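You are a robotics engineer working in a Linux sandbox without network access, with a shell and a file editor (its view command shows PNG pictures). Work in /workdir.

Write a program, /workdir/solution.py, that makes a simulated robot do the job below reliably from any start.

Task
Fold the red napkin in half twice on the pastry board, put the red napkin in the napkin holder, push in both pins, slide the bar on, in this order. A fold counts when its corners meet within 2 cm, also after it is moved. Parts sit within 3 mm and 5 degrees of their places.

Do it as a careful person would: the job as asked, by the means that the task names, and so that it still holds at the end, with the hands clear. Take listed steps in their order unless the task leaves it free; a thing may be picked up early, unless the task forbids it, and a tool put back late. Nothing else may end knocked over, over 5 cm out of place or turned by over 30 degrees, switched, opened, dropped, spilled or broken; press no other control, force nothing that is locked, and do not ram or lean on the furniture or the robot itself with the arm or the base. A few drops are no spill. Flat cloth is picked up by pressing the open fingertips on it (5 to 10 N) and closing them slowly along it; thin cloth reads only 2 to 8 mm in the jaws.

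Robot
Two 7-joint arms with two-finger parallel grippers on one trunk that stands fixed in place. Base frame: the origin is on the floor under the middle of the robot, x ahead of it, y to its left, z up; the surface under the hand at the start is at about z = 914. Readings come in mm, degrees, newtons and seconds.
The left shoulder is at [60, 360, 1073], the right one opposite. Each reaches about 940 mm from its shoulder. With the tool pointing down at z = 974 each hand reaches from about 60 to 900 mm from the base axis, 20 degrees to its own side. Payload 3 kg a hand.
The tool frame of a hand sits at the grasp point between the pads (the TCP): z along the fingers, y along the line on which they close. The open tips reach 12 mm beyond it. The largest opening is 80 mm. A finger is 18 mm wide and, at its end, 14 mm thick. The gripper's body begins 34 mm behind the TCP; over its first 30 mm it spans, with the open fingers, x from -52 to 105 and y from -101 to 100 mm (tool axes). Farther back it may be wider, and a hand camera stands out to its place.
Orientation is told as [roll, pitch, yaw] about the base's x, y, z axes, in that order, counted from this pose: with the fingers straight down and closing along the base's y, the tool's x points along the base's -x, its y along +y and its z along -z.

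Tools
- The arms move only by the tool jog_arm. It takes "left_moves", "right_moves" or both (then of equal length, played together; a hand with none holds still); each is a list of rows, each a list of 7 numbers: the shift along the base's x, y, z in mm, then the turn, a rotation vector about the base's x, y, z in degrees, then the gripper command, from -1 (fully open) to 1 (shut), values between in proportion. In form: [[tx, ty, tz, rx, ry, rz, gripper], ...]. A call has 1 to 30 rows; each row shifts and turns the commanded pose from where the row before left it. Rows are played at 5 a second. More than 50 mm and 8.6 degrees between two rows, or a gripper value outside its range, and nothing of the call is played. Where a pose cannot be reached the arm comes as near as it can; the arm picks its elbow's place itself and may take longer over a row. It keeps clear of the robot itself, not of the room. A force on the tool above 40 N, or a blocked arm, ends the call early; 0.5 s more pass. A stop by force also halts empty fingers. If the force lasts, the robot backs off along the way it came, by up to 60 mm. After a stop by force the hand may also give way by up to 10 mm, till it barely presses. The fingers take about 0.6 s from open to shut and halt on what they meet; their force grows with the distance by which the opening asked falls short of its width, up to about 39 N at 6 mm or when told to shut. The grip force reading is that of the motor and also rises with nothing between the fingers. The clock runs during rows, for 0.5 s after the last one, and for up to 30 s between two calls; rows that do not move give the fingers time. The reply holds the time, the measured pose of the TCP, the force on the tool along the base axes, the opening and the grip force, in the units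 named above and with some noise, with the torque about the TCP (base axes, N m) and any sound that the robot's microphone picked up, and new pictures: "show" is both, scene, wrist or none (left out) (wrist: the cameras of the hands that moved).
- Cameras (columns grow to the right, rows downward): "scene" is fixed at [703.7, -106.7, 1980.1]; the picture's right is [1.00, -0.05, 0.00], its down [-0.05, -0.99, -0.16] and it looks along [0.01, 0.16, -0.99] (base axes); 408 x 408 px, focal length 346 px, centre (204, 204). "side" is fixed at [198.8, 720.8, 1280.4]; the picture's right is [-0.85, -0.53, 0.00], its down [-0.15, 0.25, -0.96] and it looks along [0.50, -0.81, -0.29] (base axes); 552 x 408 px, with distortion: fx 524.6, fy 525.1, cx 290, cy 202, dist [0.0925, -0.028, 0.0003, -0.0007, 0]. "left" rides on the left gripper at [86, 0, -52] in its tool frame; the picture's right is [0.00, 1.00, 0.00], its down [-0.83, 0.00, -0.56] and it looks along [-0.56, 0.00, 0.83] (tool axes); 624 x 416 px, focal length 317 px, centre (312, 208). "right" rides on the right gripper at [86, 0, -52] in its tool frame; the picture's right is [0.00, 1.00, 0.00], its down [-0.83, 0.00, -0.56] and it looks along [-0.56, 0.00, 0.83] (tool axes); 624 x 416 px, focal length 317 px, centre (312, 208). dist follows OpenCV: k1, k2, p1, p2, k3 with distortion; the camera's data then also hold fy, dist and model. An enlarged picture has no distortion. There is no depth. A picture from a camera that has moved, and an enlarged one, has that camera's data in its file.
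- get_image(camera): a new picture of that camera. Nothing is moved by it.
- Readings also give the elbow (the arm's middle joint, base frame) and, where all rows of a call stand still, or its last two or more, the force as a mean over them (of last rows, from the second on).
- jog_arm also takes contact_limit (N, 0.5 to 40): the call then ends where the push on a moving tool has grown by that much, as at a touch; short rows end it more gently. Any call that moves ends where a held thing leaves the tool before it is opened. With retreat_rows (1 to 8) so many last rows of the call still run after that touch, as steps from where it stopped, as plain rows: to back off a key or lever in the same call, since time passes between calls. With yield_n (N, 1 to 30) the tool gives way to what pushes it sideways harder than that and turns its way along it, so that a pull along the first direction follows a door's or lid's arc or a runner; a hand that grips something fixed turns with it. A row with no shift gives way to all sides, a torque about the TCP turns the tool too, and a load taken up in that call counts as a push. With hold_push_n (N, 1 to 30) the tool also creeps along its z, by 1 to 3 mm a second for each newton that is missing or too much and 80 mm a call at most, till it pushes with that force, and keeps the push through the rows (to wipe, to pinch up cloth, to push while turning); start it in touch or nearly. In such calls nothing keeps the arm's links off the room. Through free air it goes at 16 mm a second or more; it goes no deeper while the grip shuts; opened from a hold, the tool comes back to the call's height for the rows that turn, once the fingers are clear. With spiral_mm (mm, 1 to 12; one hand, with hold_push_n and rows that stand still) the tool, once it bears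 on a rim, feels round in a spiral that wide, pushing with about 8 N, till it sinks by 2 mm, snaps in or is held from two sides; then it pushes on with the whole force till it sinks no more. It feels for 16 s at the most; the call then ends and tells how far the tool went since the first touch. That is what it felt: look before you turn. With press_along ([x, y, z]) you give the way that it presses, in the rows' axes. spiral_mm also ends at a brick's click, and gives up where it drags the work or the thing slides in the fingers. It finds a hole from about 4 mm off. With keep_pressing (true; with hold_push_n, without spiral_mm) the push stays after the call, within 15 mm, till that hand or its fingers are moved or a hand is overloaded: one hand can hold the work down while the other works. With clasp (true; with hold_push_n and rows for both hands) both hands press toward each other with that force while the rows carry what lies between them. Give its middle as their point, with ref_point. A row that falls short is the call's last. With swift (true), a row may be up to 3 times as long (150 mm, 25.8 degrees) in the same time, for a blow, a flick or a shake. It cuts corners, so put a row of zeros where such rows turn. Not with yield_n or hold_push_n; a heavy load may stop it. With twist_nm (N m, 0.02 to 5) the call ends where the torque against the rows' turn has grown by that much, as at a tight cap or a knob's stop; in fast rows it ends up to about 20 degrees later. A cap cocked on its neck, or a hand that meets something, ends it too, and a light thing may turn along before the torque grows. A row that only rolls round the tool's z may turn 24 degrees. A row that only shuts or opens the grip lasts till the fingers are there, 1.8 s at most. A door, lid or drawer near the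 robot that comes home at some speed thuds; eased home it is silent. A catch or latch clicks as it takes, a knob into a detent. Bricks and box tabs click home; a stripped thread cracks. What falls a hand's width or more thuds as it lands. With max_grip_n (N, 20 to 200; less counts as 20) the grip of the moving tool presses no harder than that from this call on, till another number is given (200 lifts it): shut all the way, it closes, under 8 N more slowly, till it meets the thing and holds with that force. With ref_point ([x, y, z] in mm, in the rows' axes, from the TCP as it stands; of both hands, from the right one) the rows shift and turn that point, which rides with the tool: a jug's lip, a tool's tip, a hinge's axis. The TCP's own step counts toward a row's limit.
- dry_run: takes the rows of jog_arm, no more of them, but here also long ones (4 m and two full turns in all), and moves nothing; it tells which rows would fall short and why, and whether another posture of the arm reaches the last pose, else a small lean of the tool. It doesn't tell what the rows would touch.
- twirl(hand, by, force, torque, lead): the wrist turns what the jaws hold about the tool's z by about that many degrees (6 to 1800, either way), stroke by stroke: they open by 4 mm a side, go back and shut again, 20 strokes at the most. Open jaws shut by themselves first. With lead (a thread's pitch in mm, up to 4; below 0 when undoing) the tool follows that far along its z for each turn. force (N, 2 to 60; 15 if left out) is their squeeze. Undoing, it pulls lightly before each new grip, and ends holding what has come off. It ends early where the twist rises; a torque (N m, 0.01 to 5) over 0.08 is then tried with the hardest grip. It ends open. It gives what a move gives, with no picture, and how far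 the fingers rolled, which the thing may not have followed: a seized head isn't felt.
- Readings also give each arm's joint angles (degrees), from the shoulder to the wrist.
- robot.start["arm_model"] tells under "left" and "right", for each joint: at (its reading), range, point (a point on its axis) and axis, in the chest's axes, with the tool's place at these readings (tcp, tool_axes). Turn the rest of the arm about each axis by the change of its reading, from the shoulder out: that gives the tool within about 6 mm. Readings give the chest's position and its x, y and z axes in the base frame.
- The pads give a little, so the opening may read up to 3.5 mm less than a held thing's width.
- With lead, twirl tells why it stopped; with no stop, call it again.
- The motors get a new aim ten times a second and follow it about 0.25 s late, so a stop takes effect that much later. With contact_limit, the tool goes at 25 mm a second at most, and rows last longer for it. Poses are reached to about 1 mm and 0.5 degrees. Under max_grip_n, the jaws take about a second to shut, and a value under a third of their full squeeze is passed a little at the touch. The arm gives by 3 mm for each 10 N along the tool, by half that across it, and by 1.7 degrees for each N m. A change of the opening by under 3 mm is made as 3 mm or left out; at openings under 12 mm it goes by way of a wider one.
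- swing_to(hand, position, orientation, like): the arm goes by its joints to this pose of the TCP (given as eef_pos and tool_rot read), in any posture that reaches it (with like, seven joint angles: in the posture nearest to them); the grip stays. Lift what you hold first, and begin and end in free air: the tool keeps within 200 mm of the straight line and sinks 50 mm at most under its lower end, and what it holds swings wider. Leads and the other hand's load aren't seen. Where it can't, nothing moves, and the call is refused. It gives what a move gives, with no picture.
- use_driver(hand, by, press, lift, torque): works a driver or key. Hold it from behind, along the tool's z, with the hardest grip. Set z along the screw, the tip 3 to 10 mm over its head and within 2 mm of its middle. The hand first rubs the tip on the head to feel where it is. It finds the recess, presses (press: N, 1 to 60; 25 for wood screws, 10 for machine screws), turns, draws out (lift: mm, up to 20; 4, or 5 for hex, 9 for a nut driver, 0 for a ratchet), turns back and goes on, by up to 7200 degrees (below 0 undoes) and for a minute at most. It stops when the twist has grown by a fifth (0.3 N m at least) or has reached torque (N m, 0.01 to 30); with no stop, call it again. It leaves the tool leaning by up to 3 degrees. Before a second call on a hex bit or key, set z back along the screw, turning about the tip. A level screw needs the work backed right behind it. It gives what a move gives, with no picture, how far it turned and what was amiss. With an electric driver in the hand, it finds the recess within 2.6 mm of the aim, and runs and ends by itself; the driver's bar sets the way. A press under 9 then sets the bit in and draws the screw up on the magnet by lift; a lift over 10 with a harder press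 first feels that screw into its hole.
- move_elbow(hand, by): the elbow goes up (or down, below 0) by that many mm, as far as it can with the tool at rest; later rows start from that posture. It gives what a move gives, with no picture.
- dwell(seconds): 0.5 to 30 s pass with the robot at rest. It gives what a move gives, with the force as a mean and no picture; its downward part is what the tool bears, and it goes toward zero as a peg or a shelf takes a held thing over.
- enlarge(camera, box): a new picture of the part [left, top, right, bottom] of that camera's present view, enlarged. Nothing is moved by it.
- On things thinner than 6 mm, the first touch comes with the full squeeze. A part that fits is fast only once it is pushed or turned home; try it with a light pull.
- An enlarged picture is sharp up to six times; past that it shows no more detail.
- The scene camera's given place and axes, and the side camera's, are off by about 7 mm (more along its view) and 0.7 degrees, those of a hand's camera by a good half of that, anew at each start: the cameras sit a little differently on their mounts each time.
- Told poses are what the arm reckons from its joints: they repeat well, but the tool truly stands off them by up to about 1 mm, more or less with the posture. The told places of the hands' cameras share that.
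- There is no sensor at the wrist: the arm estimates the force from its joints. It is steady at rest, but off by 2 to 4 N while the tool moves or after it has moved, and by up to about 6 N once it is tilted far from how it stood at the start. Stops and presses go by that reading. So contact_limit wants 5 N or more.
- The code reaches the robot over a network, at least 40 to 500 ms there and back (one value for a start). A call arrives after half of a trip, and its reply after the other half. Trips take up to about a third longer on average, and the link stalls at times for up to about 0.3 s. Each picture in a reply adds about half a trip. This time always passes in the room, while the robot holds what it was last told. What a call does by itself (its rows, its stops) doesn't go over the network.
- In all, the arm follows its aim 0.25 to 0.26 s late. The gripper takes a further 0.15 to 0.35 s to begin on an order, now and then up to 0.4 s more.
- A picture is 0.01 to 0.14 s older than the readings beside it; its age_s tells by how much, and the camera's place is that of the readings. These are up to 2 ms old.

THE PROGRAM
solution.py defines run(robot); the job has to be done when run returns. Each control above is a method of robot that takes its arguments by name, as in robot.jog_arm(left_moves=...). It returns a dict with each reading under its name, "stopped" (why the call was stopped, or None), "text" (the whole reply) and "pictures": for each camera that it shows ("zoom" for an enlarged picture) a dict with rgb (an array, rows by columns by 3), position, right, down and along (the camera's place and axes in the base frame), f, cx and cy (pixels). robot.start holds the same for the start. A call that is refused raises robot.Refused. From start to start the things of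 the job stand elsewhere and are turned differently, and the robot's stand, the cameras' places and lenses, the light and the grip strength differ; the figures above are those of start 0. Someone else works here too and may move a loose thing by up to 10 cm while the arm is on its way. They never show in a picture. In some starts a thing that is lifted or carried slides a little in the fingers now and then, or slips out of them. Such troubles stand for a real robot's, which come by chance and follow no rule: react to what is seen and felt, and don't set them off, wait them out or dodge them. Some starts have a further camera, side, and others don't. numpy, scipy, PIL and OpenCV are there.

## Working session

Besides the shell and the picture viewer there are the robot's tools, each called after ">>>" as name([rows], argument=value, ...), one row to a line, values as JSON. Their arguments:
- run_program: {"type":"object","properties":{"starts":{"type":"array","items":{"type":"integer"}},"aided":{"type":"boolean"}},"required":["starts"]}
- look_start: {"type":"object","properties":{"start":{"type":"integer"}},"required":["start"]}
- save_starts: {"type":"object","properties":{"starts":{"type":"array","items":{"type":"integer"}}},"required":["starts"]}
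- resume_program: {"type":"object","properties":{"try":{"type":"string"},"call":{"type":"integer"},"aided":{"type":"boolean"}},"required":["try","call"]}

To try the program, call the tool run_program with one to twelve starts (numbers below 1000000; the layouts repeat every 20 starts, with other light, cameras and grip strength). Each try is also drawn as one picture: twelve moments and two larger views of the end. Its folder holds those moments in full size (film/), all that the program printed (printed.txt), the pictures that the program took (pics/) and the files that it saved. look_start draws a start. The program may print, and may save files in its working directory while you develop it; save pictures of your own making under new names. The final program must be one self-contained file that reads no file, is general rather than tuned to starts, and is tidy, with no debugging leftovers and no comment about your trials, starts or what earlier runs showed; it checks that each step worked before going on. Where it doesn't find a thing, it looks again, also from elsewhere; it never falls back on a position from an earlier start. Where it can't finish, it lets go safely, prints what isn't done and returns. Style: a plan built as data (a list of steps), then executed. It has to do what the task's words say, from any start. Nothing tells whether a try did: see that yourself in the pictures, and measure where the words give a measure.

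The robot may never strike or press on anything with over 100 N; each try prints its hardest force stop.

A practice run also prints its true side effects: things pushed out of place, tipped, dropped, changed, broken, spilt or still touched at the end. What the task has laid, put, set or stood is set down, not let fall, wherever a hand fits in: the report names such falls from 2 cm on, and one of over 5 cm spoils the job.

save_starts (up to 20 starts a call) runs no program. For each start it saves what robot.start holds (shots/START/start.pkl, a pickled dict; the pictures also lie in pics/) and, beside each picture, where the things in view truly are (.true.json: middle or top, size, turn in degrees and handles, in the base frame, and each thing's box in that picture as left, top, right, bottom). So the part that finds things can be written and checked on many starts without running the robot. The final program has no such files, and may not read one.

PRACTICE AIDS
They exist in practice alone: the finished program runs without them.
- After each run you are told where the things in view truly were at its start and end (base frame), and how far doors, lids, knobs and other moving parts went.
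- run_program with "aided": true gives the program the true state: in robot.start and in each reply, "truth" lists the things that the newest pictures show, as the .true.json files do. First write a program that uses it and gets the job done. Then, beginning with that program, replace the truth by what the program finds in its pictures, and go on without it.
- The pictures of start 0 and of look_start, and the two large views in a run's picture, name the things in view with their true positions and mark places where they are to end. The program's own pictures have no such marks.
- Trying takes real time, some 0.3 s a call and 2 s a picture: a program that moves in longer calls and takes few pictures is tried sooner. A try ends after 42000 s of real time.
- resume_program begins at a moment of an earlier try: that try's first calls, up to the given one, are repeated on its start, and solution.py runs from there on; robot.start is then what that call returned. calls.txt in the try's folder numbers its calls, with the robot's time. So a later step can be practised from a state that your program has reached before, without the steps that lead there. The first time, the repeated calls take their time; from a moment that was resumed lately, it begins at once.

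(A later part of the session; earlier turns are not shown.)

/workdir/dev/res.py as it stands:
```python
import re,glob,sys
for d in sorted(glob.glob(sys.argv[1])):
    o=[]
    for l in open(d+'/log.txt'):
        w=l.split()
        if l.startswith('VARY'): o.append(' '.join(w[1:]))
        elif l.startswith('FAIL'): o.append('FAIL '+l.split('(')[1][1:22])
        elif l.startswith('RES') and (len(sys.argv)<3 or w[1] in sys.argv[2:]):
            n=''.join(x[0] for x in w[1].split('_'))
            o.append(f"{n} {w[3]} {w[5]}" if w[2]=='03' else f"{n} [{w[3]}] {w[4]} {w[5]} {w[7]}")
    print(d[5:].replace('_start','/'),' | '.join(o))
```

>>> run_program(starts=[105,125,145,106,107,108,111,112,113,116,117,122], aided=true)

```text
start 105: the program ran to its end; ended at 140 s after 93 calls; force stops 0; side effects: none; picture: runs/052_start105/film.png
truly, at the start (base frame, mm): red napkin middle [722.0, 29.0, 928.0], its own corners [[573.0, 172.0, 927.0], [573.0, -108.0, 927.0], [869.0, -119.0, 927.0], [871.0, 175.0, 927.0]], 96% lying open; pastry board top [730.0, 24.0, 926.0], turned -93.0 degrees; napkin holder top [690.0, -300.0, 922.0], turned 0.0 degrees; weight bar middle [722.0, 313.0, 923.0], turned 5.0 degrees; brass pin middle [602.0, 401.0, 946.0], turned -60.0 degrees; brass pin middle [646.0, 426.0, 946.0], turned -60.0 degrees; bottle stopper middle [661.0, 253.0, 924.0], turned -174.0 degrees; pin block middle [624.0, 414.0, 924.0], turned 30.0 degrees; pastry board middle [730.0, 24.0, 920.0], turned -93.0 degrees; napkin holder middle [690.0, -300.0, 927.0], turned 0.0 degrees
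truly, at the end (base frame, mm): red napkin middle [690.0, -301.0, 925.0], its own corners [[754.0, -217.0, 924.0], [748.0, -218.0, 923.0], [767.0, -242.0, 923.0], [762.0, -236.0, 926.0]], 27% lying open; pastry board top [730.0, 23.0, 926.0], turned -93.0 degrees; napkin holder top [690.0, -300.0, 922.0], turned 0.0 degrees; weight bar middle [722.0, 313.0, 923.0], turned 5.0 degrees; brass pin middle [602.0, 401.0, 946.0], turned -60.0 degrees; brass pin middle [646.0, 426.0, 946.0], turned -60.0 degrees; napkin holder middle [690.0, -300.0, 927.0], turned 0.0 degrees; pin block middle [624.0, 414.0, 924.0], turned 30.0 degrees; bottle stopper middle [661.0, 253.0, 924.0], turned -174.0 degrees; cutlery drawer middle [736.0, -255.0, 786.0], slid to 0.0 (shut 0.0, open 380.0); towel drawer middle [737.0, 172.0, 787.0], slid to 0.0 (shut 0.0, open 380.0); pastry board middle [730.0, 23.0, 920.0], turned -93.0 degrees; wrap drawer middle [740.0, 527.0, 789.0], slid to 0.0 (shut 0.0, open 380.0); tea towel middle [960.0, 501.0, 917.0], its own corners [[793.0, 615.0, 915.0], [795.0, 611.0, 917.0], [802.0, 612.0, 918.0], [807.0, 612.0, 920.0]], 27% lying open
truly, parts that move: cutlery drawer slides from 0 (shut) to 380 (open) mm: 0 at the start, 0 to 0 on the way, 0 at the end; towel drawer slides from 0 (shut) to 380 (open) mm: 0 at the start, 0 to 0 on the way, 0 at the end; wrap drawer slides from 0 (shut) to 380 (open) mm: 0 at the start, 0 to 0 on the way, 0 at the end
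fold the napkin in half again: the napkin does not lie folded in half
fold the napkin in half again: the napkin does not lie folded in half
Done.

start 125: the program ran to its end; ended at 108 s after 76 calls; force stops 0; side effects: none; picture: runs/052_start125/film.png
truly, at the start (base frame, mm): red napkin middle [722.0, 29.0, 928.0], its own corners [[573.0, 172.0, 927.0], [573.0, -108.0, 927.0], [869.0, -119.0, 927.0], [871.0, 175.0, 927.0]], 96% lying open; pastry board top [730.0, 24.0, 926.0], turned -93.0 degrees; napkin holder top [690.0, -300.0, 922.0], turned 0.0 degrees; weight bar middle [722.0, 313.0, 923.0], turned 5.0 degrees; brass pin middle [602.0, 401.0, 946.0], turned -60.0 degrees; brass pin middle [646.0, 426.0, 946.0], turned -60.0 degrees; bottle stopper middle [661.0, 253.0, 924.0], turned -174.0 degrees; pin block middle [624.0, 414.0, 924.0], turned 30.0 degrees; pastry board middle [730.0, 24.0, 920.0], turned -93.0 degrees; napkin holder middle [690.0, -300.0, 927.0], turned 0.0 degrees
truly, at the end (base frame, mm): red napkin middle [685.0, -302.0, 924.0], its own corners [[749.0, -224.0, 925.0], [747.0, -228.0, 924.0], [753.0, -231.0, 923.0], [749.0, -225.0, 926.0]], 26% lying open; pastry board top [730.0, 24.0, 926.0], turned -93.0 degrees; napkin holder top [690.0, -300.0, 922.0], turned 0.0 degrees; weight bar middle [722.0, 313.0, 923.0], turned 5.0 degrees; brass pin middle [602.0, 401.0, 946.0], turned -60.0 degrees; brass pin middle [646.0, 426.0, 946.0], turned -60.0 degrees; napkin holder middle [690.0, -300.0, 927.0], turned 0.0 degrees; pin block middle [624.0, 414.0, 924.0], turned 30.0 degrees; bottle stopper middle [661.0, 253.0, 924.0], turned -174.0 degrees; cutlery drawer middle [736.0, -255.0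, 786.0], slid to 0.0 (shut 0.0, open 380.0); towel drawer middle [737.0, 172.0, 787.0], slid to 0.0 (shut 0.0, open 380.0); pastry board middle [730.0, 24.0, 920.0], turned -93.0 degrees; wrap drawer middle [740.0, 527.0, 789.0], slid to 0.0 (shut 0.0, open 380.0); tea towel middle [960.0, 501.0, 917.0], its own corners [[793.0, 615.0, 915.0], [795.0, 611.0, 917.0], [802.0, 612.0, 918.0], [807.0, 612.0, 920.0]], 27% lying open
truly, parts that move: cutlery drawer slides from 0 (shut) to 380 (open) mm: 0 at the start, 0 to 0 on the way, 0 at the end; towel drawer slides from 0 (shut) to 380 (open) mm: 0 at the start, 0 to 0 on the way, 0 at the end; wrap drawer slides from 0 (shut) to 380 (open) mm: 0 at the start, 0 to 0 on the way, 0 at the end
Done.

start 145: the program ran to its end; ended at 107 s after 75 calls; force stops 0; side effects: none; picture: runs/052_start145/film.png
truly, at the start (base frame, mm): red napkin middle [722.0, 29.0, 928.0], its own corners [[573.0, 172.0, 927.0], [573.0, -108.0, 927.0], [869.0, -119.0, 927.0], [871.0, 175.0, 927.0]], 96% lying open; pastry board top [730.0, 24.0, 926.0], turned -93.0 degrees; napkin holder top [690.0, -300.0, 922.0], turned 0.0 degrees; weight bar middle [722.0, 313.0, 923.0], turned 5.0 degrees; brass pin middle [602.0, 401.0, 946.0], turned -60.0 degrees; brass pin middle [646.0, 426.0, 946.0], turned -60.0 degrees; bottle stopper middle [661.0, 253.0, 924.0], turned -174.0 degrees; pin block middle [624.0, 414.0, 924.0], turned 30.0 degrees; napkin holder middle [690.0, -300.0, 927.0], turned 0.0 degrees; pastry board middle [730.0, 24.0, 920.0], turned -93.0 degrees
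truly, at the end (base frame, mm): red napkin middle [693.0, -307.0, 924.0], its own corners [[764.0, -236.0, 925.0], [761.0, -238.0, 924.0], [766.0, -240.0, 923.0], [764.0, -235.0, 926.0]], 25% lying open; pastry board top [730.0, 24.0, 926.0], turned -93.0 degrees; napkin holder top [690.0, -300.0, 922.0], turned 0.0 degrees; weight bar middle [722.0, 313.0, 923.0], turned 5.0 degrees; brass pin middle [602.0, 401.0, 946.0], turned -60.0 degrees; brass pin middle [646.0, 426.0, 946.0], turned -60.0 degrees; napkin holder middle [690.0, -300.0, 927.0], turned 0.0 degrees; pin block middle [624.0, 414.0, 924.0], turned 30.0 degrees; bottle stopper middle [661.0, 253.0, 924.0], turned -174.0 degrees; cutlery drawer middle [736.0, -255.0, 786.0], slid to 0.0 (shut 0.0, open 380.0); towel drawer middle [737.0, 172.0, 787.0], slid to 0.0 (shut 0.0, open 380.0); pastry board middle [730.0, 24.0, 920.0], turned -93.0 degrees; tea towel middle [960.0, 501.0, 917.0], its own corners [[793.0, 615.0, 915.0], [795.0, 611.0, 917.0], [802.0, 612.0, 918.0], [807.0, 612.0, 920.0]], 27% lying open
truly, parts that move: cutlery drawer slides from 0 (shut) to 380 (open) mm: 0 at the start, 0 to 0 on the way, 0 at the end; towel drawer slides from 0 (shut) to 380 (open) mm: 0 at the start, 0 to 0 on the way, 0 at the end; wrap drawer slides from 0 (shut) to 380 (open) mm: 0 at the start, 0 to 0 on the way, 0 at the end
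Done.

start 106: the program ran to its end; ended at 164 s after 95 calls; force stops 0; side effects: none; picture: runs/052_start106/film.png
truly, at the start (base frame, mm): red napkin middle [724.0, -9.0, 926.0], its own corners [[575.0, 132.0, 915.0], [579.0, -149.0, 915.0], [873.0, -154.0, 927.0], [870.0, 140.0, 927.0]], 97% lying open; pastry board top [807.0, -38.0, 926.0], turned -90.0 degrees; napkin holder top [690.0, -350.0, 922.0], turned 0.0 degrees; weight bar middle [669.0, 257.0, 923.0], turned 4.0 degrees; brass pin middle [705.0, 327.0, 946.0], turned -57.0 degrees; brass pin middle [747.0, 354.0, 946.0], turned -57.0 degrees; napkin holder middle [690.0, -350.0, 927.0], turned 0.0 degrees; bottle stopper middle [661.0, 203.0, 924.0], turned -174.0 degrees; pin block middle [726.0, 341.0, 924.0], turned 33.0 degrees; pastry board middle [807.0, -38.0, 920.0], turned -90.0 degrees; cutlery drawer middle [736.0, -305.0, 786.0], slid to 0.0 (shut 0.0, open 380.0)
truly, at the end (base frame, mm): red napkin middle [693.0, -355.0, 926.0], its own corners [[760.0, -276.0, 925.0], [760.0, -278.0, 924.0], [765.0, -282.0, 923.0], [727.0, -283.0, 926.0]], 26% lying open; pastry board top [807.0, -43.0, 926.0], turned -89.0 degrees; napkin holder top [690.0, -350.0, 922.0], turned 0.0 degrees; weight bar middle [669.0, 257.0, 923.0], turned 4.0 degrees; brass pin middle [705.0, 327.0, 946.0], turned -57.0 degrees; brass pin middle [747.0, 354.0, 946.0], turned -57.0 degrees; napkin holder middle [690.0, -350.0, 927.0], turned 0.0 degrees; pin block middle [726.0, 341.0, 924.0], turned 33.0 degrees; bottle stopper middle [661.0, 203.0, 924.0], turned -174.0 degrees; cutlery drawer middle [736.0, -305.0, 786.0], slid to 0.0 (shut 0.0, open 380.0); wrap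 drawer middle [740.0, 477.0, 789.0], slid to 0.0 (shut 0.0, open 380.0); towel drawer middle [737.0, 122.0, 787.0], slid to 0.0 (shut 0.0, open 380.0); pastry board middle [807.0, -43.0, 920.0], turned -89.0 degrees; tea towel middle [960.0, 451.0, 917.0], its own corners [[793.0, 565.0, 915.0], [795.0, 561.0, 917.0], [802.0, 562.0, 918.0], [807.0, 562.0, 920.0]], 27% lying open
truly, parts that move: cutlery drawer slides from 0 (shut) to 380 (open) mm: 0 at the start, 0 to 0 on the way, 0 at the end; towel drawer slides from 0 (shut) to 380 (open) mm: 0 at the start, 0 to 0 on the way, 0 at the end; wrap drawer slides from 0 (shut) to 380 (open) mm: 0 at the start, 0 to 0 on the way, 0 at the end
put the napkin in the holder: stopped in row 1 (right hand): the held thing left the tool; the commanded pose is now the measured one
Done.

start 107: the program ran to its end; ended at 119 s after 75 calls; force stops 0; side effects: none; picture: runs/052_start107/film.png
truly, at the start (base frame, mm): red napkin middle [752.0, -31.0, 927.0], its own corners [[602.0, 110.0, 920.0], [606.0, -171.0, 927.0], [902.0, -176.0, 927.0], [898.0, 118.0, 927.0]], 98% lying open; pastry board top [784.0, -22.0, 926.0], turned -93.0 degrees; napkin holder top [690.0, -350.0, 922.0], turned 0.0 degrees; weight bar middle [572.0, 313.0, 923.0], turned 88.0 degrees; brass pin middle [673.0, 274.0, 946.0], turned -74.0 degrees; brass pin middle [721.0, 288.0, 946.0], turned -74.0 degrees; bottle stopper middle [661.0, 203.0, 924.0], turned -174.0 degrees; pin block middle [697.0, 281.0, 924.0], turned 16.0 degrees; napkin holder middle [690.0, -350.0, 927.0], turned 0.0 degrees; pastry board middle [784.0, -22.0, 920.0], turned -93.0 degrees; cutlery drawer middle [736.0, -305.0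, 786.0], slid to 0.0 (shut 0.0, open 380.0)
truly, at the end (base frame, mm): red napkin middle [692.0, -352.0, 924.0], its own corners [[763.0, -280.0, 925.0], [757.0, -281.0, 924.0], [764.0, -284.0, 923.0], [763.0, -280.0, 926.0]], 26% lying open; pastry board top [784.0, -29.0, 926.0], turned -93.0 degrees; napkin holder top [690.0, -350.0, 922.0], turned 0.0 degrees; weight bar middle [572.0, 313.0, 923.0], turned 88.0 degrees; brass pin middle [673.0, 274.0, 946.0], turned -74.0 degrees; brass pin middle [721.0, 288.0, 946.0], turned -74.0 degrees; napkin holder middle [690.0, -350.0, 927.0], turned 0.0 degrees; pin block middle [697.0, 281.0, 924.0], turned 16.0 degrees; bottle stopper middle [661.0, 203.0, 924.0], turned -174.0 degrees; cutlery drawer middle [736.0, -305.0, 786.0], slid to 0.0 (shut 0.0, open 380.0); wrap drawer middle [740.0, 477.0, 789.0], slid to 0.0 (shut 0.0, open 380.0); towel drawer middle [737.0, 122.0, 787.0], slid to 0.0 (shut 0.0, open 380.0); tea towel middle [960.0, 451.0, 917.0], its own corners [[793.0, 565.0, 915.0], [795.0, 561.0, 917.0], [802.0, 562.0, 918.0], [807.0, 562.0, 920.0]], 27% lying open; pastry board middle [784.0, -29.0, 920.0], turned -93.0 degrees
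truly, parts that move: cutlery drawer slides from 0 (shut) to 380 (open) mm: 0 at the start, 0 to 0 on the way, 0 at the end; towel drawer slides from 0 (shut) to 380 (open) mm: 0 at the start, 0 to 0 on the way, 0 at the end; wrap drawer slides from 0 (shut) to 380 (open) mm: 0 at the start, 0 to 0 on the way, 0 at the end
Done.

start 108: the program ran to its end; ended at 106 s after 75 calls; force stops 0; side effects: none; picture: runs/052_start108/film.png
truly, at the start (base frame, mm): red napkin middle [757.0, 6.0, 927.0], its own corners [[610.0, 152.0, 927.0], [606.0, -129.0, 924.0], [901.0, -144.0, 927.0], [908.0, 149.0, 927.0]], 98% lying open; pastry board top [794.0, 11.0, 926.0], turned -88.0 degrees; napkin holder top [690.0, -300.0, 922.0], turned 0.0 degrees; weight bar middle [708.0, 317.0, 923.0], turned 4.0 degrees; brass pin middle [576.0, 423.0, 946.0], turned -117.0 degrees; brass pin middle [621.0, 401.0, 946.0], turned -117.0 degrees; pin block middle [598.0, 412.0, 924.0], turned -27.0 degrees; bottle stopper middle [661.0, 253.0, 924.0], turned -174.0 degrees; napkin holder middle [690.0, -300.0, 927.0], turned 0.0 degrees; pastry board middle [794.0, 11.0, 920.0], turned -88.0 degrees
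truly, at the end (base frame, mm): red napkin middle [692.0, -300.0, 924.0], its own corners [[763.0, -227.0, 925.0], [758.0, -230.0, 924.0], [762.0, -231.0, 923.0], [764.0, -228.0, 926.0]], 24% lying open; pastry board top [795.0, 11.0, 926.0], turned -88.0 degrees; napkin holder top [690.0, -300.0, 922.0], turned 0.0 degrees; weight bar middle [708.0, 317.0, 923.0], turned 4.0 degrees; brass pin middle [576.0, 423.0, 946.0], turned -117.0 degrees; brass pin middle [621.0, 401.0, 946.0], turned -117.0 degrees; napkin holder middle [690.0, -300.0, 927.0], turned 0.0 degrees; pin block middle [598.0, 412.0, 924.0], turned -27.0 degrees; bottle stopper middle [661.0, 253.0, 924.0], turned -174.0 degrees; cutlery drawer middle [736.0, -255.0, 786.0], slid to 0.0 (shut 0.0, open 380.0); towel drawer middle [737.0, 172.0, 787.0], slid to 0.0 (shut 0.0, open 380.0); wrap drawer middle [740.0, 527.0, 789.0], slid to 0.0 (shut 0.0, open 380.0); pastry board middle [795.0, 11.0, 920.0], turned -88.0 degrees; tea towel middle [960.0, 501.0, 917.0], its own corners [[793.0, 615.0, 915.0], [795.0, 611.0, 917.0], [802.0, 612.0, 918.0], [807.0, 612.0, 920.0]], 27% lying open
truly, parts that move: cutlery drawer slides from 0 (shut) to 380 (open) mm: 0 at the start, 0 to 0 on the way, 0 at the end; towel drawer slides from 0 (shut) to 380 (open) mm: 0 at the start, 0 to 0 on the way, 0 at the end; wrap drawer slides from 0 (shut) to 380 (open) mm: 0 at the start, 0 to 0 on the way, 0 at the end
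Done.

start 111: the program ran to its end; ended at 117 s after 75 calls; force stops 0; side effects: none; picture: runs/052_start111/film.png
truly, at the start (base frame, mm): red napkin middle [728.0, 9.0, 928.0], its own corners [[563.0, 133.0, 927.0], [597.0, -145.0, 927.0], [892.0, -119.0, 927.0], [858.0, 172.0, 927.0]], 98% lying open; pastry board top [736.0, 26.0, 926.0], turned -88.0 degrees; napkin holder top [690.0, -300.0, 922.0], turned 0.0 degrees; weight bar middle [727.0, 319.0, 923.0], turned 6.0 degrees; brass pin middle [599.0, 405.0, 946.0], turned -109.0 degrees; brass pin middle [646.0, 389.0, 946.0], turned -109.0 degrees; napkin holder middle [690.0, -300.0, 927.0], turned 0.0 degrees; bottle stopper middle [661.0, 254.0, 924.0], turned -174.0 degrees; pin block middle [623.0, 397.0, 924.0], turned -19.0 degrees; pastry board middle [736.0, 26.0, 920.0], turned -88.0 degrees; cutlery drawer middle [736.0, -255.0, 786.0], slid to 0.0 (shut 0.0, open 380.0)
truly, at the end (base frame, mm): red napkin middle [691.0, -304.0, 924.0], its own corners [[763.0, -232.0, 925.0], [759.0, -234.0, 924.0], [763.0, -236.0, 923.0], [763.0, -233.0, 926.0]], 26% lying open; pastry board top [736.0, 25.0, 926.0], turned -88.0 degrees; napkin holder top [690.0, -300.0, 922.0], turned 0.0 degrees; weight bar middle [727.0, 319.0, 923.0], turned 6.0 degrees; brass pin middle [599.0, 405.0, 946.0], turned -109.0 degrees; brass pin middle [646.0, 389.0, 946.0], turned -109.0 degrees; pin block middle [623.0, 397.0, 924.0], turned -19.0 degrees; napkin holder middle [690.0, -300.0, 927.0], turned 0.0 degrees; bottle stopper middle [661.0, 254.0, 924.0], turned -174.0 degrees; pastry board middle [736.0, 25.0, 920.0], turned -88.0 degrees; tea towel middle [960.0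, 502.0, 917.0], its own corners [[793.0, 616.0, 915.0], [795.0, 611.0, 917.0], [802.0, 612.0, 918.0], [806.0, 612.0, 920.0]], 27% lying open
truly, parts that move: cutlery drawer slides from 0 (shut) to 380 (open) mm: 0 at the start, 0 to 0 on the way, 0 at the end; towel drawer slides from 0 (shut) to 380 (open) mm: 0 at the start, 0 to 0 on the way, 0 at the end; wrap drawer slides from 0 (shut) to 380 (open) mm: 0 at the start, 0 to 0 on the way, 0 at the end
Done.

start 112: the program ran to its end; ended at 124 s after 76 calls; force stops 0; side effects: none; picture: runs/052_start112/film.png
truly, at the start (base frame, mm): red napkin middle [731.0, 40.0, 927.0], its own corners [[583.0, 181.0, 915.0], [587.0, -100.0, 915.0], [880.0, -105.0, 927.0], [877.0, 189.0, 927.0]], 97% lying open; pastry board top [786.0, 19.0, 926.0], turned -88.0 degrees; napkin holder top [690.0, -300.0, 922.0], turned 0.0 degrees; weight bar middle [778.0, 369.0, 923.0], turned -91.0 degrees; brass pin middle [672.0, 322.0, 946.0], turned -58.0 degrees; brass pin middle [714.0, 348.0, 946.0], turned -58.0 degrees; napkin holder middle [690.0, -300.0, 927.0], turned 0.0 degrees; bottle stopper middle [661.0, 253.0, 924.0], turned -174.0 degrees; pastry board middle [786.0, 19.0, 920.0], turned -88.0 degrees; pin block middle [693.0, 335.0, 924.0], turned 32.0 degrees; cutlery drawer middle [736.0, -255.0, 786.0], slid to 0.0 (shut 0.0, open 380.0)
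truly, at the end (base frame, mm): red napkin middle [691.0, -298.0, 924.0], its own corners [[761.0, -226.0, 925.0], [757.0, -227.0, 924.0], [764.0, -230.0, 923.0], [762.0, -225.0, 926.0]], 25% lying open; pastry board top [786.0, 14.0, 926.0], turned -87.0 degrees; napkin holder top [690.0, -300.0, 922.0], turned 0.0 degrees; weight bar middle [778.0, 369.0, 923.0], turned -91.0 degrees; brass pin middle [672.0, 322.0, 946.0], turned -58.0 degrees; brass pin middle [714.0, 348.0, 946.0], turned -58.0 degrees; napkin holder middle [690.0, -300.0, 927.0], turned 0.0 degrees; pin block middle [693.0, 335.0, 924.0], turned 32.0 degrees; bottle stopper middle [661.0, 253.0, 924.0], turned -174.0 degrees; cutlery drawer middle [736.0, -255.0, 786.0], slid to 0.0 (shut 0.0, open 380.0); towel drawer middle [737.0, 172.0, 787.0], slid to 0.0 (shut 0.0, open 380.0); wrap drawer middle [740.0, 527.0, 789.0], slid to 0.0 (shut 0.0, open 380.0); pastry board middle [786.0, 14.0, 920.0], turned -87.0 degrees; tea towel middle [960.0, 501.0, 917.0], its own corners [[793.0, 615.0, 915.0], [795.0, 611.0, 917.0], [802.0, 612.0, 918.0], [807.0, 612.0, 920.0]], 27% lying open
truly, parts that move: cutlery drawer slides from 0 (shut) to 380 (open) mm: 0 at the start, 0 to 0 on the way, 0 at the end; towel drawer slides from 0 (shut) to 380 (open) mm: 0 at the start, 0 to 0 on the way, 0 at the end; wrap drawer slides from 0 (shut) to 380 (open) mm: 0 at the start, 0 to 0 on the way, 0 at the end
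Done.

start 113: the program ran to its end; ended at 126 s after 75 calls; force stops 0; side effects: none; picture: runs/052_start113/film.png
truly, at the start (base frame, mm): red napkin middle [744.0, -12.0, 928.0], its own corners [[596.0, 133.0, 927.0], [593.0, -148.0, 927.0], [889.0, -161.0, 927.0], [894.0, 132.0, 927.0]], 99% lying open; pastry board top [763.0, -20.0, 926.0], turned -87.0 degrees; napkin holder top [690.0, -350.0, 922.0], turned 0.0 degrees; weight bar middle [701.0, 270.0, 923.0], turned 5.0 degrees; brass pin middle [646.0, 379.0, 946.0], turned -100.0 degrees; brass pin middle [696.0, 371.0, 946.0], turned -100.0 degrees; bottle stopper middle [661.0, 203.0, 924.0], turned -174.0 degrees; napkin holder middle [690.0, -350.0, 927.0], turned 0.0 degrees; pin block middle [671.0, 375.0, 924.0], turned -10.0 degrees; pastry board middle [763.0, -20.0, 920.0], turned -87.0 degrees; cutlery drawer middle [736.0, -305.0, 786.0], slid to 0.0 (shut 0.0, open 380.0)
truly, at the end (base frame, mm): red napkin middle [691.0, -351.0, 924.0], its own corners [[762.0, -279.0, 925.0], [759.0, -281.0, 924.0], [764.0, -283.0, 923.0], [762.0, -279.0, 926.0]], 25% lying open; pastry board top [764.0, -21.0, 926.0], turned -86.0 degrees; napkin holder top [690.0, -350.0, 922.0], turned 0.0 degrees; weight bar middle [701.0, 270.0, 923.0], turned 5.0 degrees; brass pin middle [646.0, 379.0, 946.0], turned -100.0 degrees; brass pin middle [696.0, 371.0, 946.0], turned -100.0 degrees; napkin holder middle [690.0, -350.0, 927.0], turned 0.0 degrees; pin block middle [671.0, 375.0, 924.0], turned -10.0 degrees; bottle stopper middle [661.0, 203.0, 924.0], turned -174.0 degrees; tea towel middle [960.0, 451.0, 917.0], its own corners [[793.0, 565.0, 915.0],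 [795.0, 561.0, 917.0], [802.0, 562.0, 918.0], [807.0, 562.0, 920.0]], 27% lying open; pastry board middle [764.0, -21.0, 920.0], turned -86.0 degrees
truly, parts that move: cutlery drawer slides from 0 (shut) to 380 (open) mm: 0 at the start, 0 to 0 on the way, 0 at the end; towel drawer slides from 0 (shut) to 380 (open) mm: 0 at the start, 0 to 0 on the way, 0 at the end; wrap drawer slides from 0 (shut) to 380 (open) mm: 0 at the start, 0 to 0 on the way, 0 at the end
Done.

start 116: the program ran to its end; ended at 124 s after 77 calls; force stops 0; side effects: none; picture: runs/052_start116/film.png
truly, at the start (base frame, mm): red napkin middle [745.0, 10.0, 927.0], its own corners [[586.0, 139.0, 915.0], [609.0, -141.0, 927.0], [905.0, -123.0, 927.0], [879.0, 169.0, 927.0]], 97% lying open; pastry board top [787.0, 7.0, 926.0], turned -89.0 degrees; napkin holder top [690.0, -300.0, 922.0], turned 0.0 degrees; weight bar middle [672.0, 322.0, 923.0], turned 6.0 degrees; brass pin middle [706.0, 423.0, 946.0], turned -108.0 degrees; brass pin middle [754.0, 407.0, 946.0], turned -108.0 degrees; bottle stopper middle [661.0, 253.0, 924.0], turned -174.0 degrees; napkin holder middle [690.0, -300.0, 927.0], turned 0.0 degrees; pin block middle [730.0, 415.0, 924.0], turned -18.0 degrees; pastry board middle [787.0, 7.0, 920.0], turned -89.0 degrees; towel drawer middle [737.0, 172.0, 787.0], slid to 0.0 (shut 0.0, open 380.0); cutlery drawer middle [736.0, -255.0, 786.0], slid to 0.0 (shut 0.0, open 380.0)
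truly, at the end (base frame, mm): red napkin middle [692.0, -301.0, 924.0], its own corners [[763.0, -228.0, 925.0], [759.0, -230.0, 924.0], [763.0, -232.0, 923.0], [763.0, -228.0, 926.0]], 25% lying open; pastry board top [787.0, 7.0, 926.0], turned -89.0 degrees; napkin holder top [690.0, -300.0, 922.0], turned 0.0 degrees; weight bar middle [672.0, 322.0, 923.0], turned 6.0 degrees; brass pin middle [706.0, 423.0, 946.0], turned -108.0 degrees; brass pin middle [754.0, 407.0, 946.0], turned -108.0 degrees; napkin holder middle [690.0, -300.0, 927.0], turned 0.0 degrees; bottle stopper middle [661.0, 253.0, 924.0], turned -174.0 degrees; pin block middle [730.0, 415.0, 924.0], turned -18.0 degrees; cutlery drawer middle [736.0, -255.0, 786.0], slid to 0.0 (shut 0.0, open 380.0); towel drawer middle [737.0, 172.0, 787.0], slid to 0.0 (shut 0.0, open 380.0); wrap drawer middle [740.0, 527.0, 789.0], slid to 0.0 (shut 0.0, open 380.0); pastry board middle [787.0, 7.0, 920.0], turned -89.0 degrees; tea towel middle [960.0, 501.0, 917.0], its own corners [[793.0, 615.0, 915.0], [795.0, 611.0, 917.0], [802.0, 612.0, 918.0], [807.0, 612.0, 920.0]], 27% lying open
truly, parts that move: towel drawer slides from 0 (shut) to 380 (open) mm: 0 at the start, 0 to 0 on the way, 0 at the end; cutlery drawer slides from 0 (shut) to 380 (open) mm: 0 at the start, 0 to 0 on the way, 0 at the end; wrap drawer slides from 0 (shut) to 380 (open) mm: 0 at the start, 0 to 0 on the way, 0 at the end
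Done.

start 117: the program ran to its end; ended at 109 s after 76 calls; force stops 0; side effects: none; picture: runs/052_start117/film.png
truly, at the start (base frame, mm): red napkin middle [758.0, 42.0, 927.0], its own corners [[606.0, 182.0, 927.0], [612.0, -99.0, 927.0], [908.0, -103.0, 927.0], [904.0, 191.0, 927.0]], 98% lying open; pastry board top [742.0, 14.0, 926.0], turned -91.0 degrees; napkin holder top [690.0, -300.0, 922.0], turned 0.0 degrees; weight bar middle [728.0, 302.0, 923.0], turned 1.0 degrees; brass pin middle [608.0, 382.0, 946.0], turned -66.0 degrees; brass pin middle [654.0, 402.0, 946.0], turned -66.0 degrees; napkin holder middle [690.0, -300.0, 927.0], turned 0.0 degrees; bottle stopper middle [661.0, 253.0, 924.0], turned -174.0 degrees; pin block middle [631.0, 392.0, 924.0], turned 24.0 degrees; pastry board middle [742.0, 14.0, 920.0], turned -91.0 degrees; cutlery drawer middle [736.0, -255.0, 786.0], slid to 0.0 (shut 0.0, open 380.0)
truly, at the end (base frame, mm): red napkin middle [691.0, -304.0, 924.0], its own corners [[763.0, -233.0, 925.0], [758.0, -233.0, 924.0], [763.0, -237.0, 923.0], [763.0, -233.0, 926.0]], 26% lying open; pastry board top [742.0, 14.0, 926.0], turned -91.0 degrees; napkin holder top [690.0, -300.0, 922.0], turned 0.0 degrees; weight bar middle [728.0, 302.0, 923.0], turned 1.0 degrees; brass pin middle [608.0, 382.0, 946.0], turned -66.0 degrees; brass pin middle [654.0, 402.0, 946.0], turned -66.0 degrees; napkin holder middle [690.0, -300.0, 927.0], turned 0.0 degrees; pin block middle [631.0, 392.0, 924.0], turned 24.0 degrees; bottle stopper middle [661.0, 253.0, 924.0], turned -174.0 degrees; cutlery drawer middle [736.0, -255.0, 786.0], slid to 0.0 (shut 0.0, open 380.0); towel drawer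 middle [737.0, 172.0, 787.0], slid to 0.0 (shut 0.0, open 380.0); wrap drawer middle [740.0, 527.0, 789.0], slid to 0.0 (shut 0.0, open 380.0); pastry board middle [742.0, 14.0, 920.0], turned -91.0 degrees; tea towel middle [960.0, 501.0, 917.0], its own corners [[793.0, 615.0, 915.0], [795.0, 611.0, 917.0], [802.0, 612.0, 918.0], [807.0, 612.0, 920.0]], 27% lying open
truly, parts that move: cutlery drawer slides from 0 (shut) to 380 (open) mm: 0 at the start, 0 to 0 on the way, 0 at the end; towel drawer slides from 0 (shut) to 380 (open) mm: 0 at the start, 0 to 0 on the way, 0 at the end; wrap drawer slides from 0 (shut) to 380 (open) mm: 0 at the start, 0 to 0 on the way, 0 at the end
Done.

start 122: the program ran to its end; ended at 103 s after 75 calls; force stops 0; side effects: none; picture: runs/052_start122/film.png
truly, at the start (base frame, mm): red napkin middle [750.0, 35.0, 927.0], its own corners [[593.0, 166.0, 915.0], [612.0, -114.0, 927.0], [908.0, -101.0, 927.0], [887.0, 192.0, 926.0]], 97% lying open; pastry board top [792.0, 6.0, 926.0], turned -91.0 degrees; napkin holder top [690.0, -300.0, 922.0], turned 0.0 degrees; weight bar middle [701.0, 310.0, 923.0], turned 5.0 degrees; brass pin middle [705.0, 397.0, 946.0], turned -71.0 degrees; brass pin middle [752.0, 413.0, 946.0], turned -71.0 degrees; bottle stopper middle [661.0, 253.0, 924.0], turned -174.0 degrees; napkin holder middle [690.0, -300.0, 927.0], turned 0.0 degrees; pin block middle [728.0, 405.0, 924.0], turned 19.0 degrees; pastry board middle [792.0, 6.0, 920.0], turned -91.0 degrees
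truly, at the end (base frame, mm): red napkin middle [691.0, -301.0, 924.0], its own corners [[761.0, -228.0, 925.0], [759.0, -231.0, 924.0], [765.0, -233.0, 923.0], [761.0, -227.0, 926.0]], 25% lying open; pastry board top [793.0, 4.0, 926.0], turned -90.0 degrees; napkin holder top [690.0, -300.0, 922.0], turned 0.0 degrees; weight bar middle [701.0, 310.0, 923.0], turned 5.0 degrees; brass pin middle [705.0, 397.0, 946.0], turned -71.0 degrees; brass pin middle [752.0, 413.0, 946.0], turned -71.0 degrees; napkin holder middle [690.0, -300.0, 927.0], turned 0.0 degrees; bottle stopper middle [661.0, 253.0, 924.0], turned -174.0 degrees; pin block middle [728.0, 405.0, 924.0], turned 19.0 degrees; cutlery drawer middle [736.0, -255.0, 786.0], slid to 0.0 (shut 0.0, open 380.0); towel drawer middle [737.0, 172.0, 787.0], slid to 0.0 (shut 0.0, open 380.0); wrap drawer middle [740.0, 527.0, 789.0], slid to 0.0 (shut 0.0, open 380.0); pastry board middle [793.0, 4.0, 920.0], turned -90.0 degrees; tea towel middle [960.0, 501.0, 917.0], its own corners [[793.0, 615.0, 915.0], [795.0, 611.0, 917.0], [802.0, 612.0, 918.0], [807.0, 612.0, 920.0]], 27% lying open
truly, parts that move: cutlery drawer slides from 0 (shut) to 380 (open) mm: 0 at the start, 0 to 0 on the way, 0 at the end; towel drawer slides from 0 (shut) to 380 (open) mm: 0 at the start, 0 to 0 on the way, 0 at the end; wrap drawer slides from 0 (shut) to 380 (open) mm: 0 at the start, 0 to 0 on the way, 0 at the end
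Done.
```

```bash
cd /workdir && python3 dev/res.py 'runs/052*' | cut -c1-250; grep -v "view\|T pin\|T brass\|T weight\|T bottle" runs/052_start105/log.txt | sed -n '/ACT fold_again/,$p' | cut -c1-170 | head -120
```

```text
052/105 fo -3,1,0 -3,4,-1 | fa [32] -8,29,0 -15,28,0 -5,13,3 | FAIL the napkin does not l | fa [32] -8,29,0 -15,28,0 -5,13,3 | FAIL the napkin does not l | fa [32] -8,29,0 -15,28,0 -5,13,3 | cn [31] -13,25,1 -19,24,0 -5,6,3
052/106 fo 1,17,-1 -3,-2,0 | fa [36] -5,8,2 -6,4,1 -35,-7,3 | FAIL stopped in row 1  | cn [37] -5,7,2 -6,3,1 -37,-5,3 | cn [38] -5,6,2 -5,4,1 -38,-1,3
052/107 fo -3,2,0 -4,3,0 | fa [8] -2,5,2 -7,4,1 -1,5,3 | cn [8] -1,4,2 -7,3,1 -1,4,3
052/108 fo -4,1,0 -4,2,0 | fa [8] 1,5,2 -5,1,1 2,3,3 | cn [7] 1,4,2 -4,1,1 2,3,3
052/111 fo -2,1,0 -3,2,0 | fa [5] -1,5,2 -4,3,1 -1,4,3 | cn [5] 0,4,2 -4,2,1 0,3,3
052/112 fo -3,1,0 -3,2,0 | fa [10] -5,4,2 -9,3,1 -4,6,3 | cn [8] -3,4,2 -7,3,1 -2,5,3
052/113 fo -3,2,0 -5,2,0 | fa [8] -3,5,2 -7,4,1 -3,5,3 | cn [5] -2,4,2 -5,2,1 -2,4,3
052/116 fo -2,1,0 -4,1,0 | fa [6] -2,4,2 -5,2,1 -1,5,3 | cn [5] 0,4,2 -4,2,1 0,4,3
052/117 fo -2,1,0 -3,3,-1 | fa [7] 0,5,2 -6,4,1 0,5,3 | cn [6] 0,4,2 -5,4,1 0,4,3
052/122 fo -3,0,0 -4,2,0 | fa [8] -4,4,2 -7,2,1 -4,6,3 | cn [8] -4,5,2 -6,2,1 -4,6,3
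052/125 fo -2,1,-1 -3,3,0 | fa [11] -2,11,2 -6,5,1 -2,8,3 | cn [8] -4,7,2 -6,3,1 -4,6,3
052/145 fo -2,1,0 -3,3,0 | fa [6] -2,4,2 -5,2,1 -2,5,3 | cn [6] -2,4,2 -5,2,1 -2,5,3
ACT fold_again
  #36 t=59.9/11 | l 599.4,330.7,1090.5 r0,0,-90 F2,-1.4,0 g79.8 | r 687.4,32.2,973.5 r-0,-0,-3 F1.3,-1.6,0.1 g80.0  
    = agreement 0.9
  #38 t=61.7/6 | r 687,32.5,943.8 r-0,0,-3 F0.5,-1.2,1.6 g80.0  
  #39 t=63.2/16 | r 687.4,32.9,939.5 r0,-0,-3 F-1.1,-3.1,8.7 g80.0  
  #40 t=64.2/19 | r 687.4,32.9,939.5 r0,-0,-3 F-1.3,-3,8.9 g80.0  
  #41 t=65.3/19 | r 687.4,33,939.5 r0,-0,-3 F-0.9,-4.1,10.6 g80.0  
  #42 t=71.1/116 | r 687.6,32.9,939.6 r0,-0,-3 F0,-1.3,9.5 g38.0  
  #43 t=72.4/14 | r 687,33.1,941.7 r0,-0,-3 F0.6,-1.9,-0.1 g37.6  
  #44 t=74.0/17 | r 686.9,33.1,941.8 r0,-0,-3 F0.5,-1.9,0.2 g2.3  
  #45 t=76.9/29 | r 686.7,32.9,1052 r0,-0,-3 F1.3,-1.6,-0.9 g2.3  
      T red napkin 757,64,927 751,-2,927 756,6,927 758,49,927 top 1069.0 open 0.17
HELD f [2.3] 03 -1,15,0 12 -5,-8,0 32 2,43,0 z 1,1,1,1
  #47 t=81.6/38 | r 658.2,-8.7,1051.5 r0,-0,-3 F0.8,0.9,0.5 g2.3  
      T red napkin 730,25,928 723,23,927 732,-8,927 731,7,928 top 1068.0 open 0.11
HELD f [2.3] 03 -1,18,0 12 -9,31,0 32 -1,15,1 z 2,1,1,2
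  #49 t=85.6/43 | r 652,-108.2,945.4 r12,0,-3 F2.8,-2.8,2.4 g2.3  
      T red napkin 729,21,927 722,19,927 737,-8,927 731,4,930 top 960.0 open 0.25
HELD f [2.3] 03 -2,17,-3 12 -15,27,0 32 -6,12,3 z 1,1,1,4
  #51 t=87.7/18 | r 652.3,-107.9,945.7 r12,0,-3 F1.4,0.1,2.9 g49.1  
  #52 t=89.4/9 | r 652.6,-120.7,995.2 r12,0,-3 F0.1,-0.1,-0.7 g49.7  
      T red napkin 729,20,927 722,19,927 737,-9,927 732,4,930 top 955.0 open 0.28
      T pastry board 730,23,926 y-93.0
RES fold_again spread 32 -8,29,0 -15,28,0 0,0,0 -5,13,3
ACT measures
  #54 t=93.2/10 | l 699.1,129.9,1130.4 r0,0,-90 F0.7,0.3,0 g79.8 | r 700.4,-130.2,1129.1 r0,0,90 F0.7,-0.4,0 g79.7  
    = find_board [729.3,22.2 yaw -2.7 350x350]
    = napkin_rect [648,-56.3 yaw -5.0 153x166]
GOAL measures False [648,-56.3 yaw -5.0 153x166]
ACT fold_again
FAIL fold_again Failed('the napkin does not lie folded in half') 
RES fold_again spread 32 -8,29,0 -15,28,0 0,0,0 -5,13,3
  #58 t=96.3/3 | l 699,129.9,1130.1 r0,0,-90 F0.8,0.2,-0.1 g79.8  
  #59 t=97.3/3 | l 699,129.9,1130.2 r0,0,-90 F0.8,0.4,0 g79.8  
  #60 t=98.4/3 | r 700.3,-130.1,1129.3 r-0,0,90 F0.9,-0.6,0 g79.7  
  #61 t=99.4/4 | r 700.3,-130.1,1129.3 r-0,0,90 F0.9,-0.6,-0.1 g79.7  
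ACT measures
  #62 t=100.5/3 | l 699,129.9,1130.2 r0,0,-90 F0.8,0.3,-0.1 g79.8 | r 700.3,-130.1,1129.3 r-0,0,90 F1,-0.7,-0.1 g79.7  
    = find_board [729.4,21.6 yaw -2.9 350x350]
    = napkin_rect [648.4,-54.9 yaw -5.7 152x164]
GOAL measures False [648.4,-54.9 yaw -5.7 152x164]
ACT fold_again
FAIL fold_again Failed('the napkin does not lie folded in half') 
RES fold_again spread 32 -8,29,0 -15,28,0 0,0,0 -5,13,3
  #66 t=103.7/4 | l 699,129.9,1130.2 r0,0,-90 F0.9,0.4,-0.2 g79.8  
  #67 t=104.7/4 | l 699,129.9,1130.2 r0,0,-90 F0.6,0.4,0.1 g79.8  
  #68 t=105.8/3 | r 700.3,-130.1,1129.3 r-0,0,90 F1,-0.7,0 g79.7  
  #69 t=106.8/2 | r 700.3,-130.1,1129.3 r-0,0,90 F1,-0.7,0 g79.7  
ACT measures
  #70 t=107.9/3 | l 699,129.9,1130.2 r0,0,-90 F0.9,0.2,-0.1 g79.8 | r 700.3,-130.1,1129.3 r-0,0,90 F1,-0.7,-0.1 g79.7  
    = find_board [729.4,21.6 yaw -2.9 350x350]
    = napkin_rect [648.4,-54.4 yaw -5.6 152x163]
GOAL measures True [648.4,-54.4 yaw -5.6 152x163]
STEP put the napkin in the holder call 72
ACT survey
ACT look_for_holder
  #73 t=111.9/7 | l 598.7,330.3,1090.8 r0,0,-90 F1.3,-1.2,1.1 g79.8 | r 690.2,-371,1094.6 r-0,0,90 F1.5,0.9,1.2 g79.7  
    = find_holder [689.5,-299.5 yaw 0.2 210x210]
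ACT carry_napkin
  #75 t=116.0/9 | r 641.2,-134.4,997.5 r3,-0,-6 F2.3,-2.1,0.6 g32.0  
    = agreement 0.8
  #77 t=118.0/11 | r 641.1,-133.9,946.9 r3,-0,-6 F1.1,-0.5,0.5 g32.0  
  #78 t=119.3/19 | r 641.2,-133.9,939.7 r3,-0,-6 F1.1,0,1.3 g32.0  
  #79 t=120.3/14 | r 641.2,-133.6,939.3 r3,-0,-6 F0.8,-0.7,3.7 g32.0  
  #80 t=121.4/17 | r 641.4,-133.5,939.2 r3,-0,-6 F0.4,-1,4.5 g31.9  
  #81 t=123.4/39 | r 643.2,-125.9,939.8 r3,-0,-6 F2.1,-3,4.6 g13.4  
  #82 t=124.4/19 | r 642.7,-124.4,939.8 r3,-0,-6 F2.7,-2.7,4.1 g13.4  
  #83 t=125.9/30 | r 642.7,-124,939.9 r3,-0,-6 F1.4,-1.8,4.9 g2.0  
      T red napkin 728,18,928 721,17,927 737,-9,927 732,0,930 top 955.0 open 0.27
HELD c [2.0] 03 -4,18,-2 12 -16,26,0 32 -5,9,3 z 2,1,1,4
  #85 t=128.1/25 | r 639.8,-149.3,976.9 r3,-0,-6 F1.8,0.2,-1.1 g1.8  
      T red napkin 720,-16,928 714,-16,927 730,-43,927 725,-35,930 top 978.0 open 0.25
HELD c [1.8] 03 -5,19,-2 12 -16,27,0 32 -5,8,3 z 2,1,1,4
  #87 t=132.8/79 | r 690.6,-371.8,940.1 r0,0,0 F-0.2,0.9,1.3 g1.8  
      T red napkin 754,-217,924 748,-218,923 767,-242,923 762,-236,926 top 952.0 open 0.26
HELD c [1.8] 03 -8,19,-2 12 -19,24,0 32 -5,6,3 z -2,-3,-3,0
  #89 t=134.8/11 | r 690.6,-371.5,940.3 r-0,0,0 F-0.3,0.7,1.3 g29.8  
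  #90 t=136.2/8 | r 690.7,-371.1,990.2 r-0,0,0 F0.4,-0.5,-0.1 g29.8  
      T red napkin 754,-217,924 748,-218,923 767,-242,923 762,-236,926 top 952.0 open 0.27
RES carry_napkin spread 31 -13,25,1 -19,24,0 0,0,0 -5,6,3
STEP centre the napkin in the holder call 91
ACT centred_in_holder
  #92 t=139.8/7 | l 599,330,1090.8 r0,0,-90 F1.2,-1.7,0.9 g79.8 | r 691.3,-344.5,1095.2 r-0,0,90 F0.8,-1.2,-0.7 g80.0  
    = find_holder [689.5,-299.5 yaw 0.2 210x210]
    = find_checks [683.6,-296.2 yaw -1.1 138x145]
GOAL centred_in_holder True [683.6,-296.2 yaw -1.1 138x145]
END real 1200
```

```bash
cd /workdir && grep -v "view\|T pin\|T brass\|T weight\|T bottle" runs/052_start106/log.txt | sed -n '/RES fold_again/,$p' | cut -c1-190 | head -90; ls runs/052_start105/s_* runs/052_start106/s_*
```

```text
RES fold_again spread 36 -5,8,2 -6,4,1 0,0,0 -35,-7,3
ACT measures
  #54 t=97.6/8 | l 700.4,129.8,1130 r0,0,-90 F-0.7,-1.4,-1.2 g80.0 | r 701,-130.3,1128.7 r0,0,90 F0.8,0.8,-0.7 g80.0  
    = find_board [807,-40.6 yaw 0.6 350x350]
    = napkin_rect [723.4,-130.5 yaw 9.0 148x150]
GOAL measures True [723.4,-130.5 yaw 9.0 148x150]
STEP put the napkin in the holder call 56
ACT survey
ACT look_for_holder
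  #57 t=101.9/10 | l 600.1,330.9,1090.1 r0,0,-90 F-1,-2.7,-0.2 g80.0 | r 691.4,-370,1093.8 r0,0,90 F0.3,1.4,-0.6 g80.0  
    = find_holder [690.5,-350.5 yaw 0.2 210x210]
ACT carry_napkin
  #59 t=105.8/10 | r 736.9,-201.7,996.9 r3,0,9 F-0.6,0.8,0.9 g31.8  
    = agreement 0.8
  #61 t=108.0/10 | r 736.4,-201.8,946.4 r3,0,9 F-0.3,1.9,1 g31.8  
  #62 t=109.3/20 | r 736.7,-201.9,940.1 r3,-0,9 F0.2,0.8,2.3 g31.8  
  #63 t=110.4/18 | r 736.7,-201.9,939.8 r3,-0,9 F-0.3,0.7,4.5 g31.8  
  #64 t=111.5/19 | r 736.9,-201.9,939.7 r3,-0,9 F-0.9,0.4,6.3 g31.8  
  #65 t=113.4/41 | r 735.6,-194,940.5 r3,-0,9 F0.7,-1.4,8.2 g14.4  
  #66 t=115.3/36 | r 735.3,-193,941.1 r3,0,9 F0.9,-0.2,2.6 g13.2  stopped in row 1 (right hand): the held thing left the tool; the commanded pose is now the measured one
   >> stopped in row 1 (right hand): the held thing left the tool; the commanded pose is now the measured one
FAIL carry_napkin Failed('stopped in row 1 (right hand): the held thing left the tool; the commanded pose is now the measured one') 
      T red napkin 780,-43,929 779,-47,928 785,-50,927 748,-55,930 top 955.0 open 0.26
RES carry_napkin spread 37 -5,7,2 -6,3,1 0,0,0 -37,-5,3
  #68 t=117.0/16 | l 600.3,330.4,1090.1 r0,0,-90 F-0.4,-2.5,-0.1 g80.0  
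  #69 t=118.1/14 | l 600.3,330.4,1090.1 r0,0,-90 F-0.5,-2.5,-0.2 g80.0  
  #70 t=119.7/33 | r 735.5,-193.1,940.1 r3,0,9 F0.9,0.4,1.3 g43.2  
  #71 t=121.2/22 | r 735.8,-192.9,1039.6 r3,0,9 F1.5,0.5,-0.3 g43.2  
ACT survey
  #72 t=124.2/8 | l 700.1,130.7,1130 r0,0,-90 F-0.1,0.2,-0.8 g80.0 | r 700.4,-130.2,1129.5 r0,-0,90 F-0.1,0.9,0 g80.0  
      T red napkin 775,-29,929 774,-32,928 781,-36,927 743,-41,930 top 956.0 open 0.26
    = find_board [806.9,-40.6 yaw 0.6 350x350]
    = napkin_rect [720,-117.2 yaw 11.3 148x150]
ACT look_for_holder
  #75 t=128.3/8 | l 600.4,331.4,1090.6 r0,0,-90 F-0.8,-1.2,-0.5 g80.0 | r 690.8,-395.4,1094.8 r0,-0,90 F1,1.4,0.4 g80.0  
    = find_holder [690.5,-350.5 yaw 0.2 210x210]
ACT carry_napkin
  #77 t=132.2/11 | r 733.7,-185.5,997.9 r3,-0,11 F0.5,1.4,0.4 g35.6  
    = agreement 0.8
  #79 t=134.4/6 | r 734,-185.7,947.1 r3,-0,11 F1.1,2.3,0.6 g35.6  
  #80 t=135.7/7 | r 734,-185.7,940.1 r3,-0,11 F1.4,0.6,0.6 g35.6  
  #81 t=136.9/10 | r 734.1,-185.7,939.7 r3,-0,11 F1.1,1,2.9 g35.6  
  #82 t=138.0/8 | r 733.9,-185.7,939.7 r3,-0,11 F2.6,1.6,4.7 g35.6  
  #83 t=140.6/29 | r 732.5,-177.2,941 r3,-1,11 F0.7,0.6,2.8 g12.8  stopped in row 6 (right hand): the held thing left the tool; the commanded pose is now the measured one
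   >> stopped in row 6 (right hand): the held thing left the tool; the commanded pose is now the measured one
  #84 t=141.8/8 | r 732.3,-175.8,940.5 r3,-1,11 F1,-0.4,7.2 g12.8  
  #85 t=147.7/50 | r 732.8,-174.6,943.6 r3,-1,11 F0.2,0.3,12.5 g6.2  
      T red napkin 771,-24,929 771,-28,928 777,-30,927 739,-37,930 top 955.0 open 0.25
HELD c [6.2] 03 32,13,-1 12 -6,2,1 32 -38,-7,3 z 3,2,1,4
  #87 t=150.0/21 | r 736.1,-199.2,976.8 r3,-1,11 F1.1,1.3,0.5 g2.0  
      T red napkin 778,-60,929 778,-63,928 784,-66,927 747,-74,930 top 979.0 open 0.23
HELD c [2.0] 03 31,14,-1 12 -6,3,1 32 -37,-8,3 z 3,2,1,4
  #89 t=155.0/57 | r 691.3,-414.2,943 r0,-0,0 F1.6,1.6,5.1 g2.0  
      T red napkin 760,-276,925 760,-278,924 765,-282,923 727,-284,926 top 953.0 open 0.24
HELD c [2.0] 03 33,8,-1 12 -5,4,1 32 -38,-2,3 z -1,-2,-3,0
  #91 t=158.0/37 | r 691.2,-414.2,943.2 r0,-0,0 F1.7,1.2,0.4 g30.0  
  #92 t=159.5/12 | r 690.5,-414.5,990.5 r-0,0,0 F0.5,0.5,0.4 g30.0  
      T red napkin 760,-276,925 760,-278,924 765,-282,923 727,-283,926 top 952.0 open 0.26
RES carry_napkin spread 38 -5,6,2 -5,4,1 0,0,0 -38,-1,3
STEP centre the napkin in the holder call 93
ACT centred_in_holder
  #94 t=163.2/9 | l 601,330.8,1090.4 r0,0,-90 F-0.1,-1.2,-0.2 g80.0 | r 690.6,-394.9,1095 r-0,0,90 F0,1.3,0.7 g79.6  
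    = find_holder [690,-351 yaw 0.0 210x210]
    = find_checks [695,-352.5 yaw 2.1 142x131]
GOAL centred_in_holder True [695,-352.5 yaw 2.1 142x131]
END real 1494
runs/052_start105/s_carry_napkin.png
runs/052_start105/s_fold_again.png
runs/052_start105/s_fold_once.png
runs/052_start105/s_p022.png
runs/052_start105/s_p024.png
runs/052_start105/s_p026.png
runs/052_start105/s_p028.png
runs/052_start105/s_p045.png
runs/052_start105/s_p047.png
runs/052_start105/s_p049.png
runs/052_start105/s_p083.png
runs/052_start105/s_p085.png
runs/052_start105/s_p087.png
runs/052_start106/s_carry_napkin.png
runs/052_start106/s_fold_again.png
runs/052_start106/s_fold_once.png
runs/052_start106/s_p024.png
runs/052_start106/s_p026.png
runs/052_start106/s_p028.png
runs/052_start106/s_p030.png
runs/052_start106/s_p045.png
runs/052_start106/s_p047.png
runs/052_start106/s_p049.png
runs/052_start106/s_p085.png
runs/052_start106/s_p087.png
runs/052_start106/s_p089.png
```

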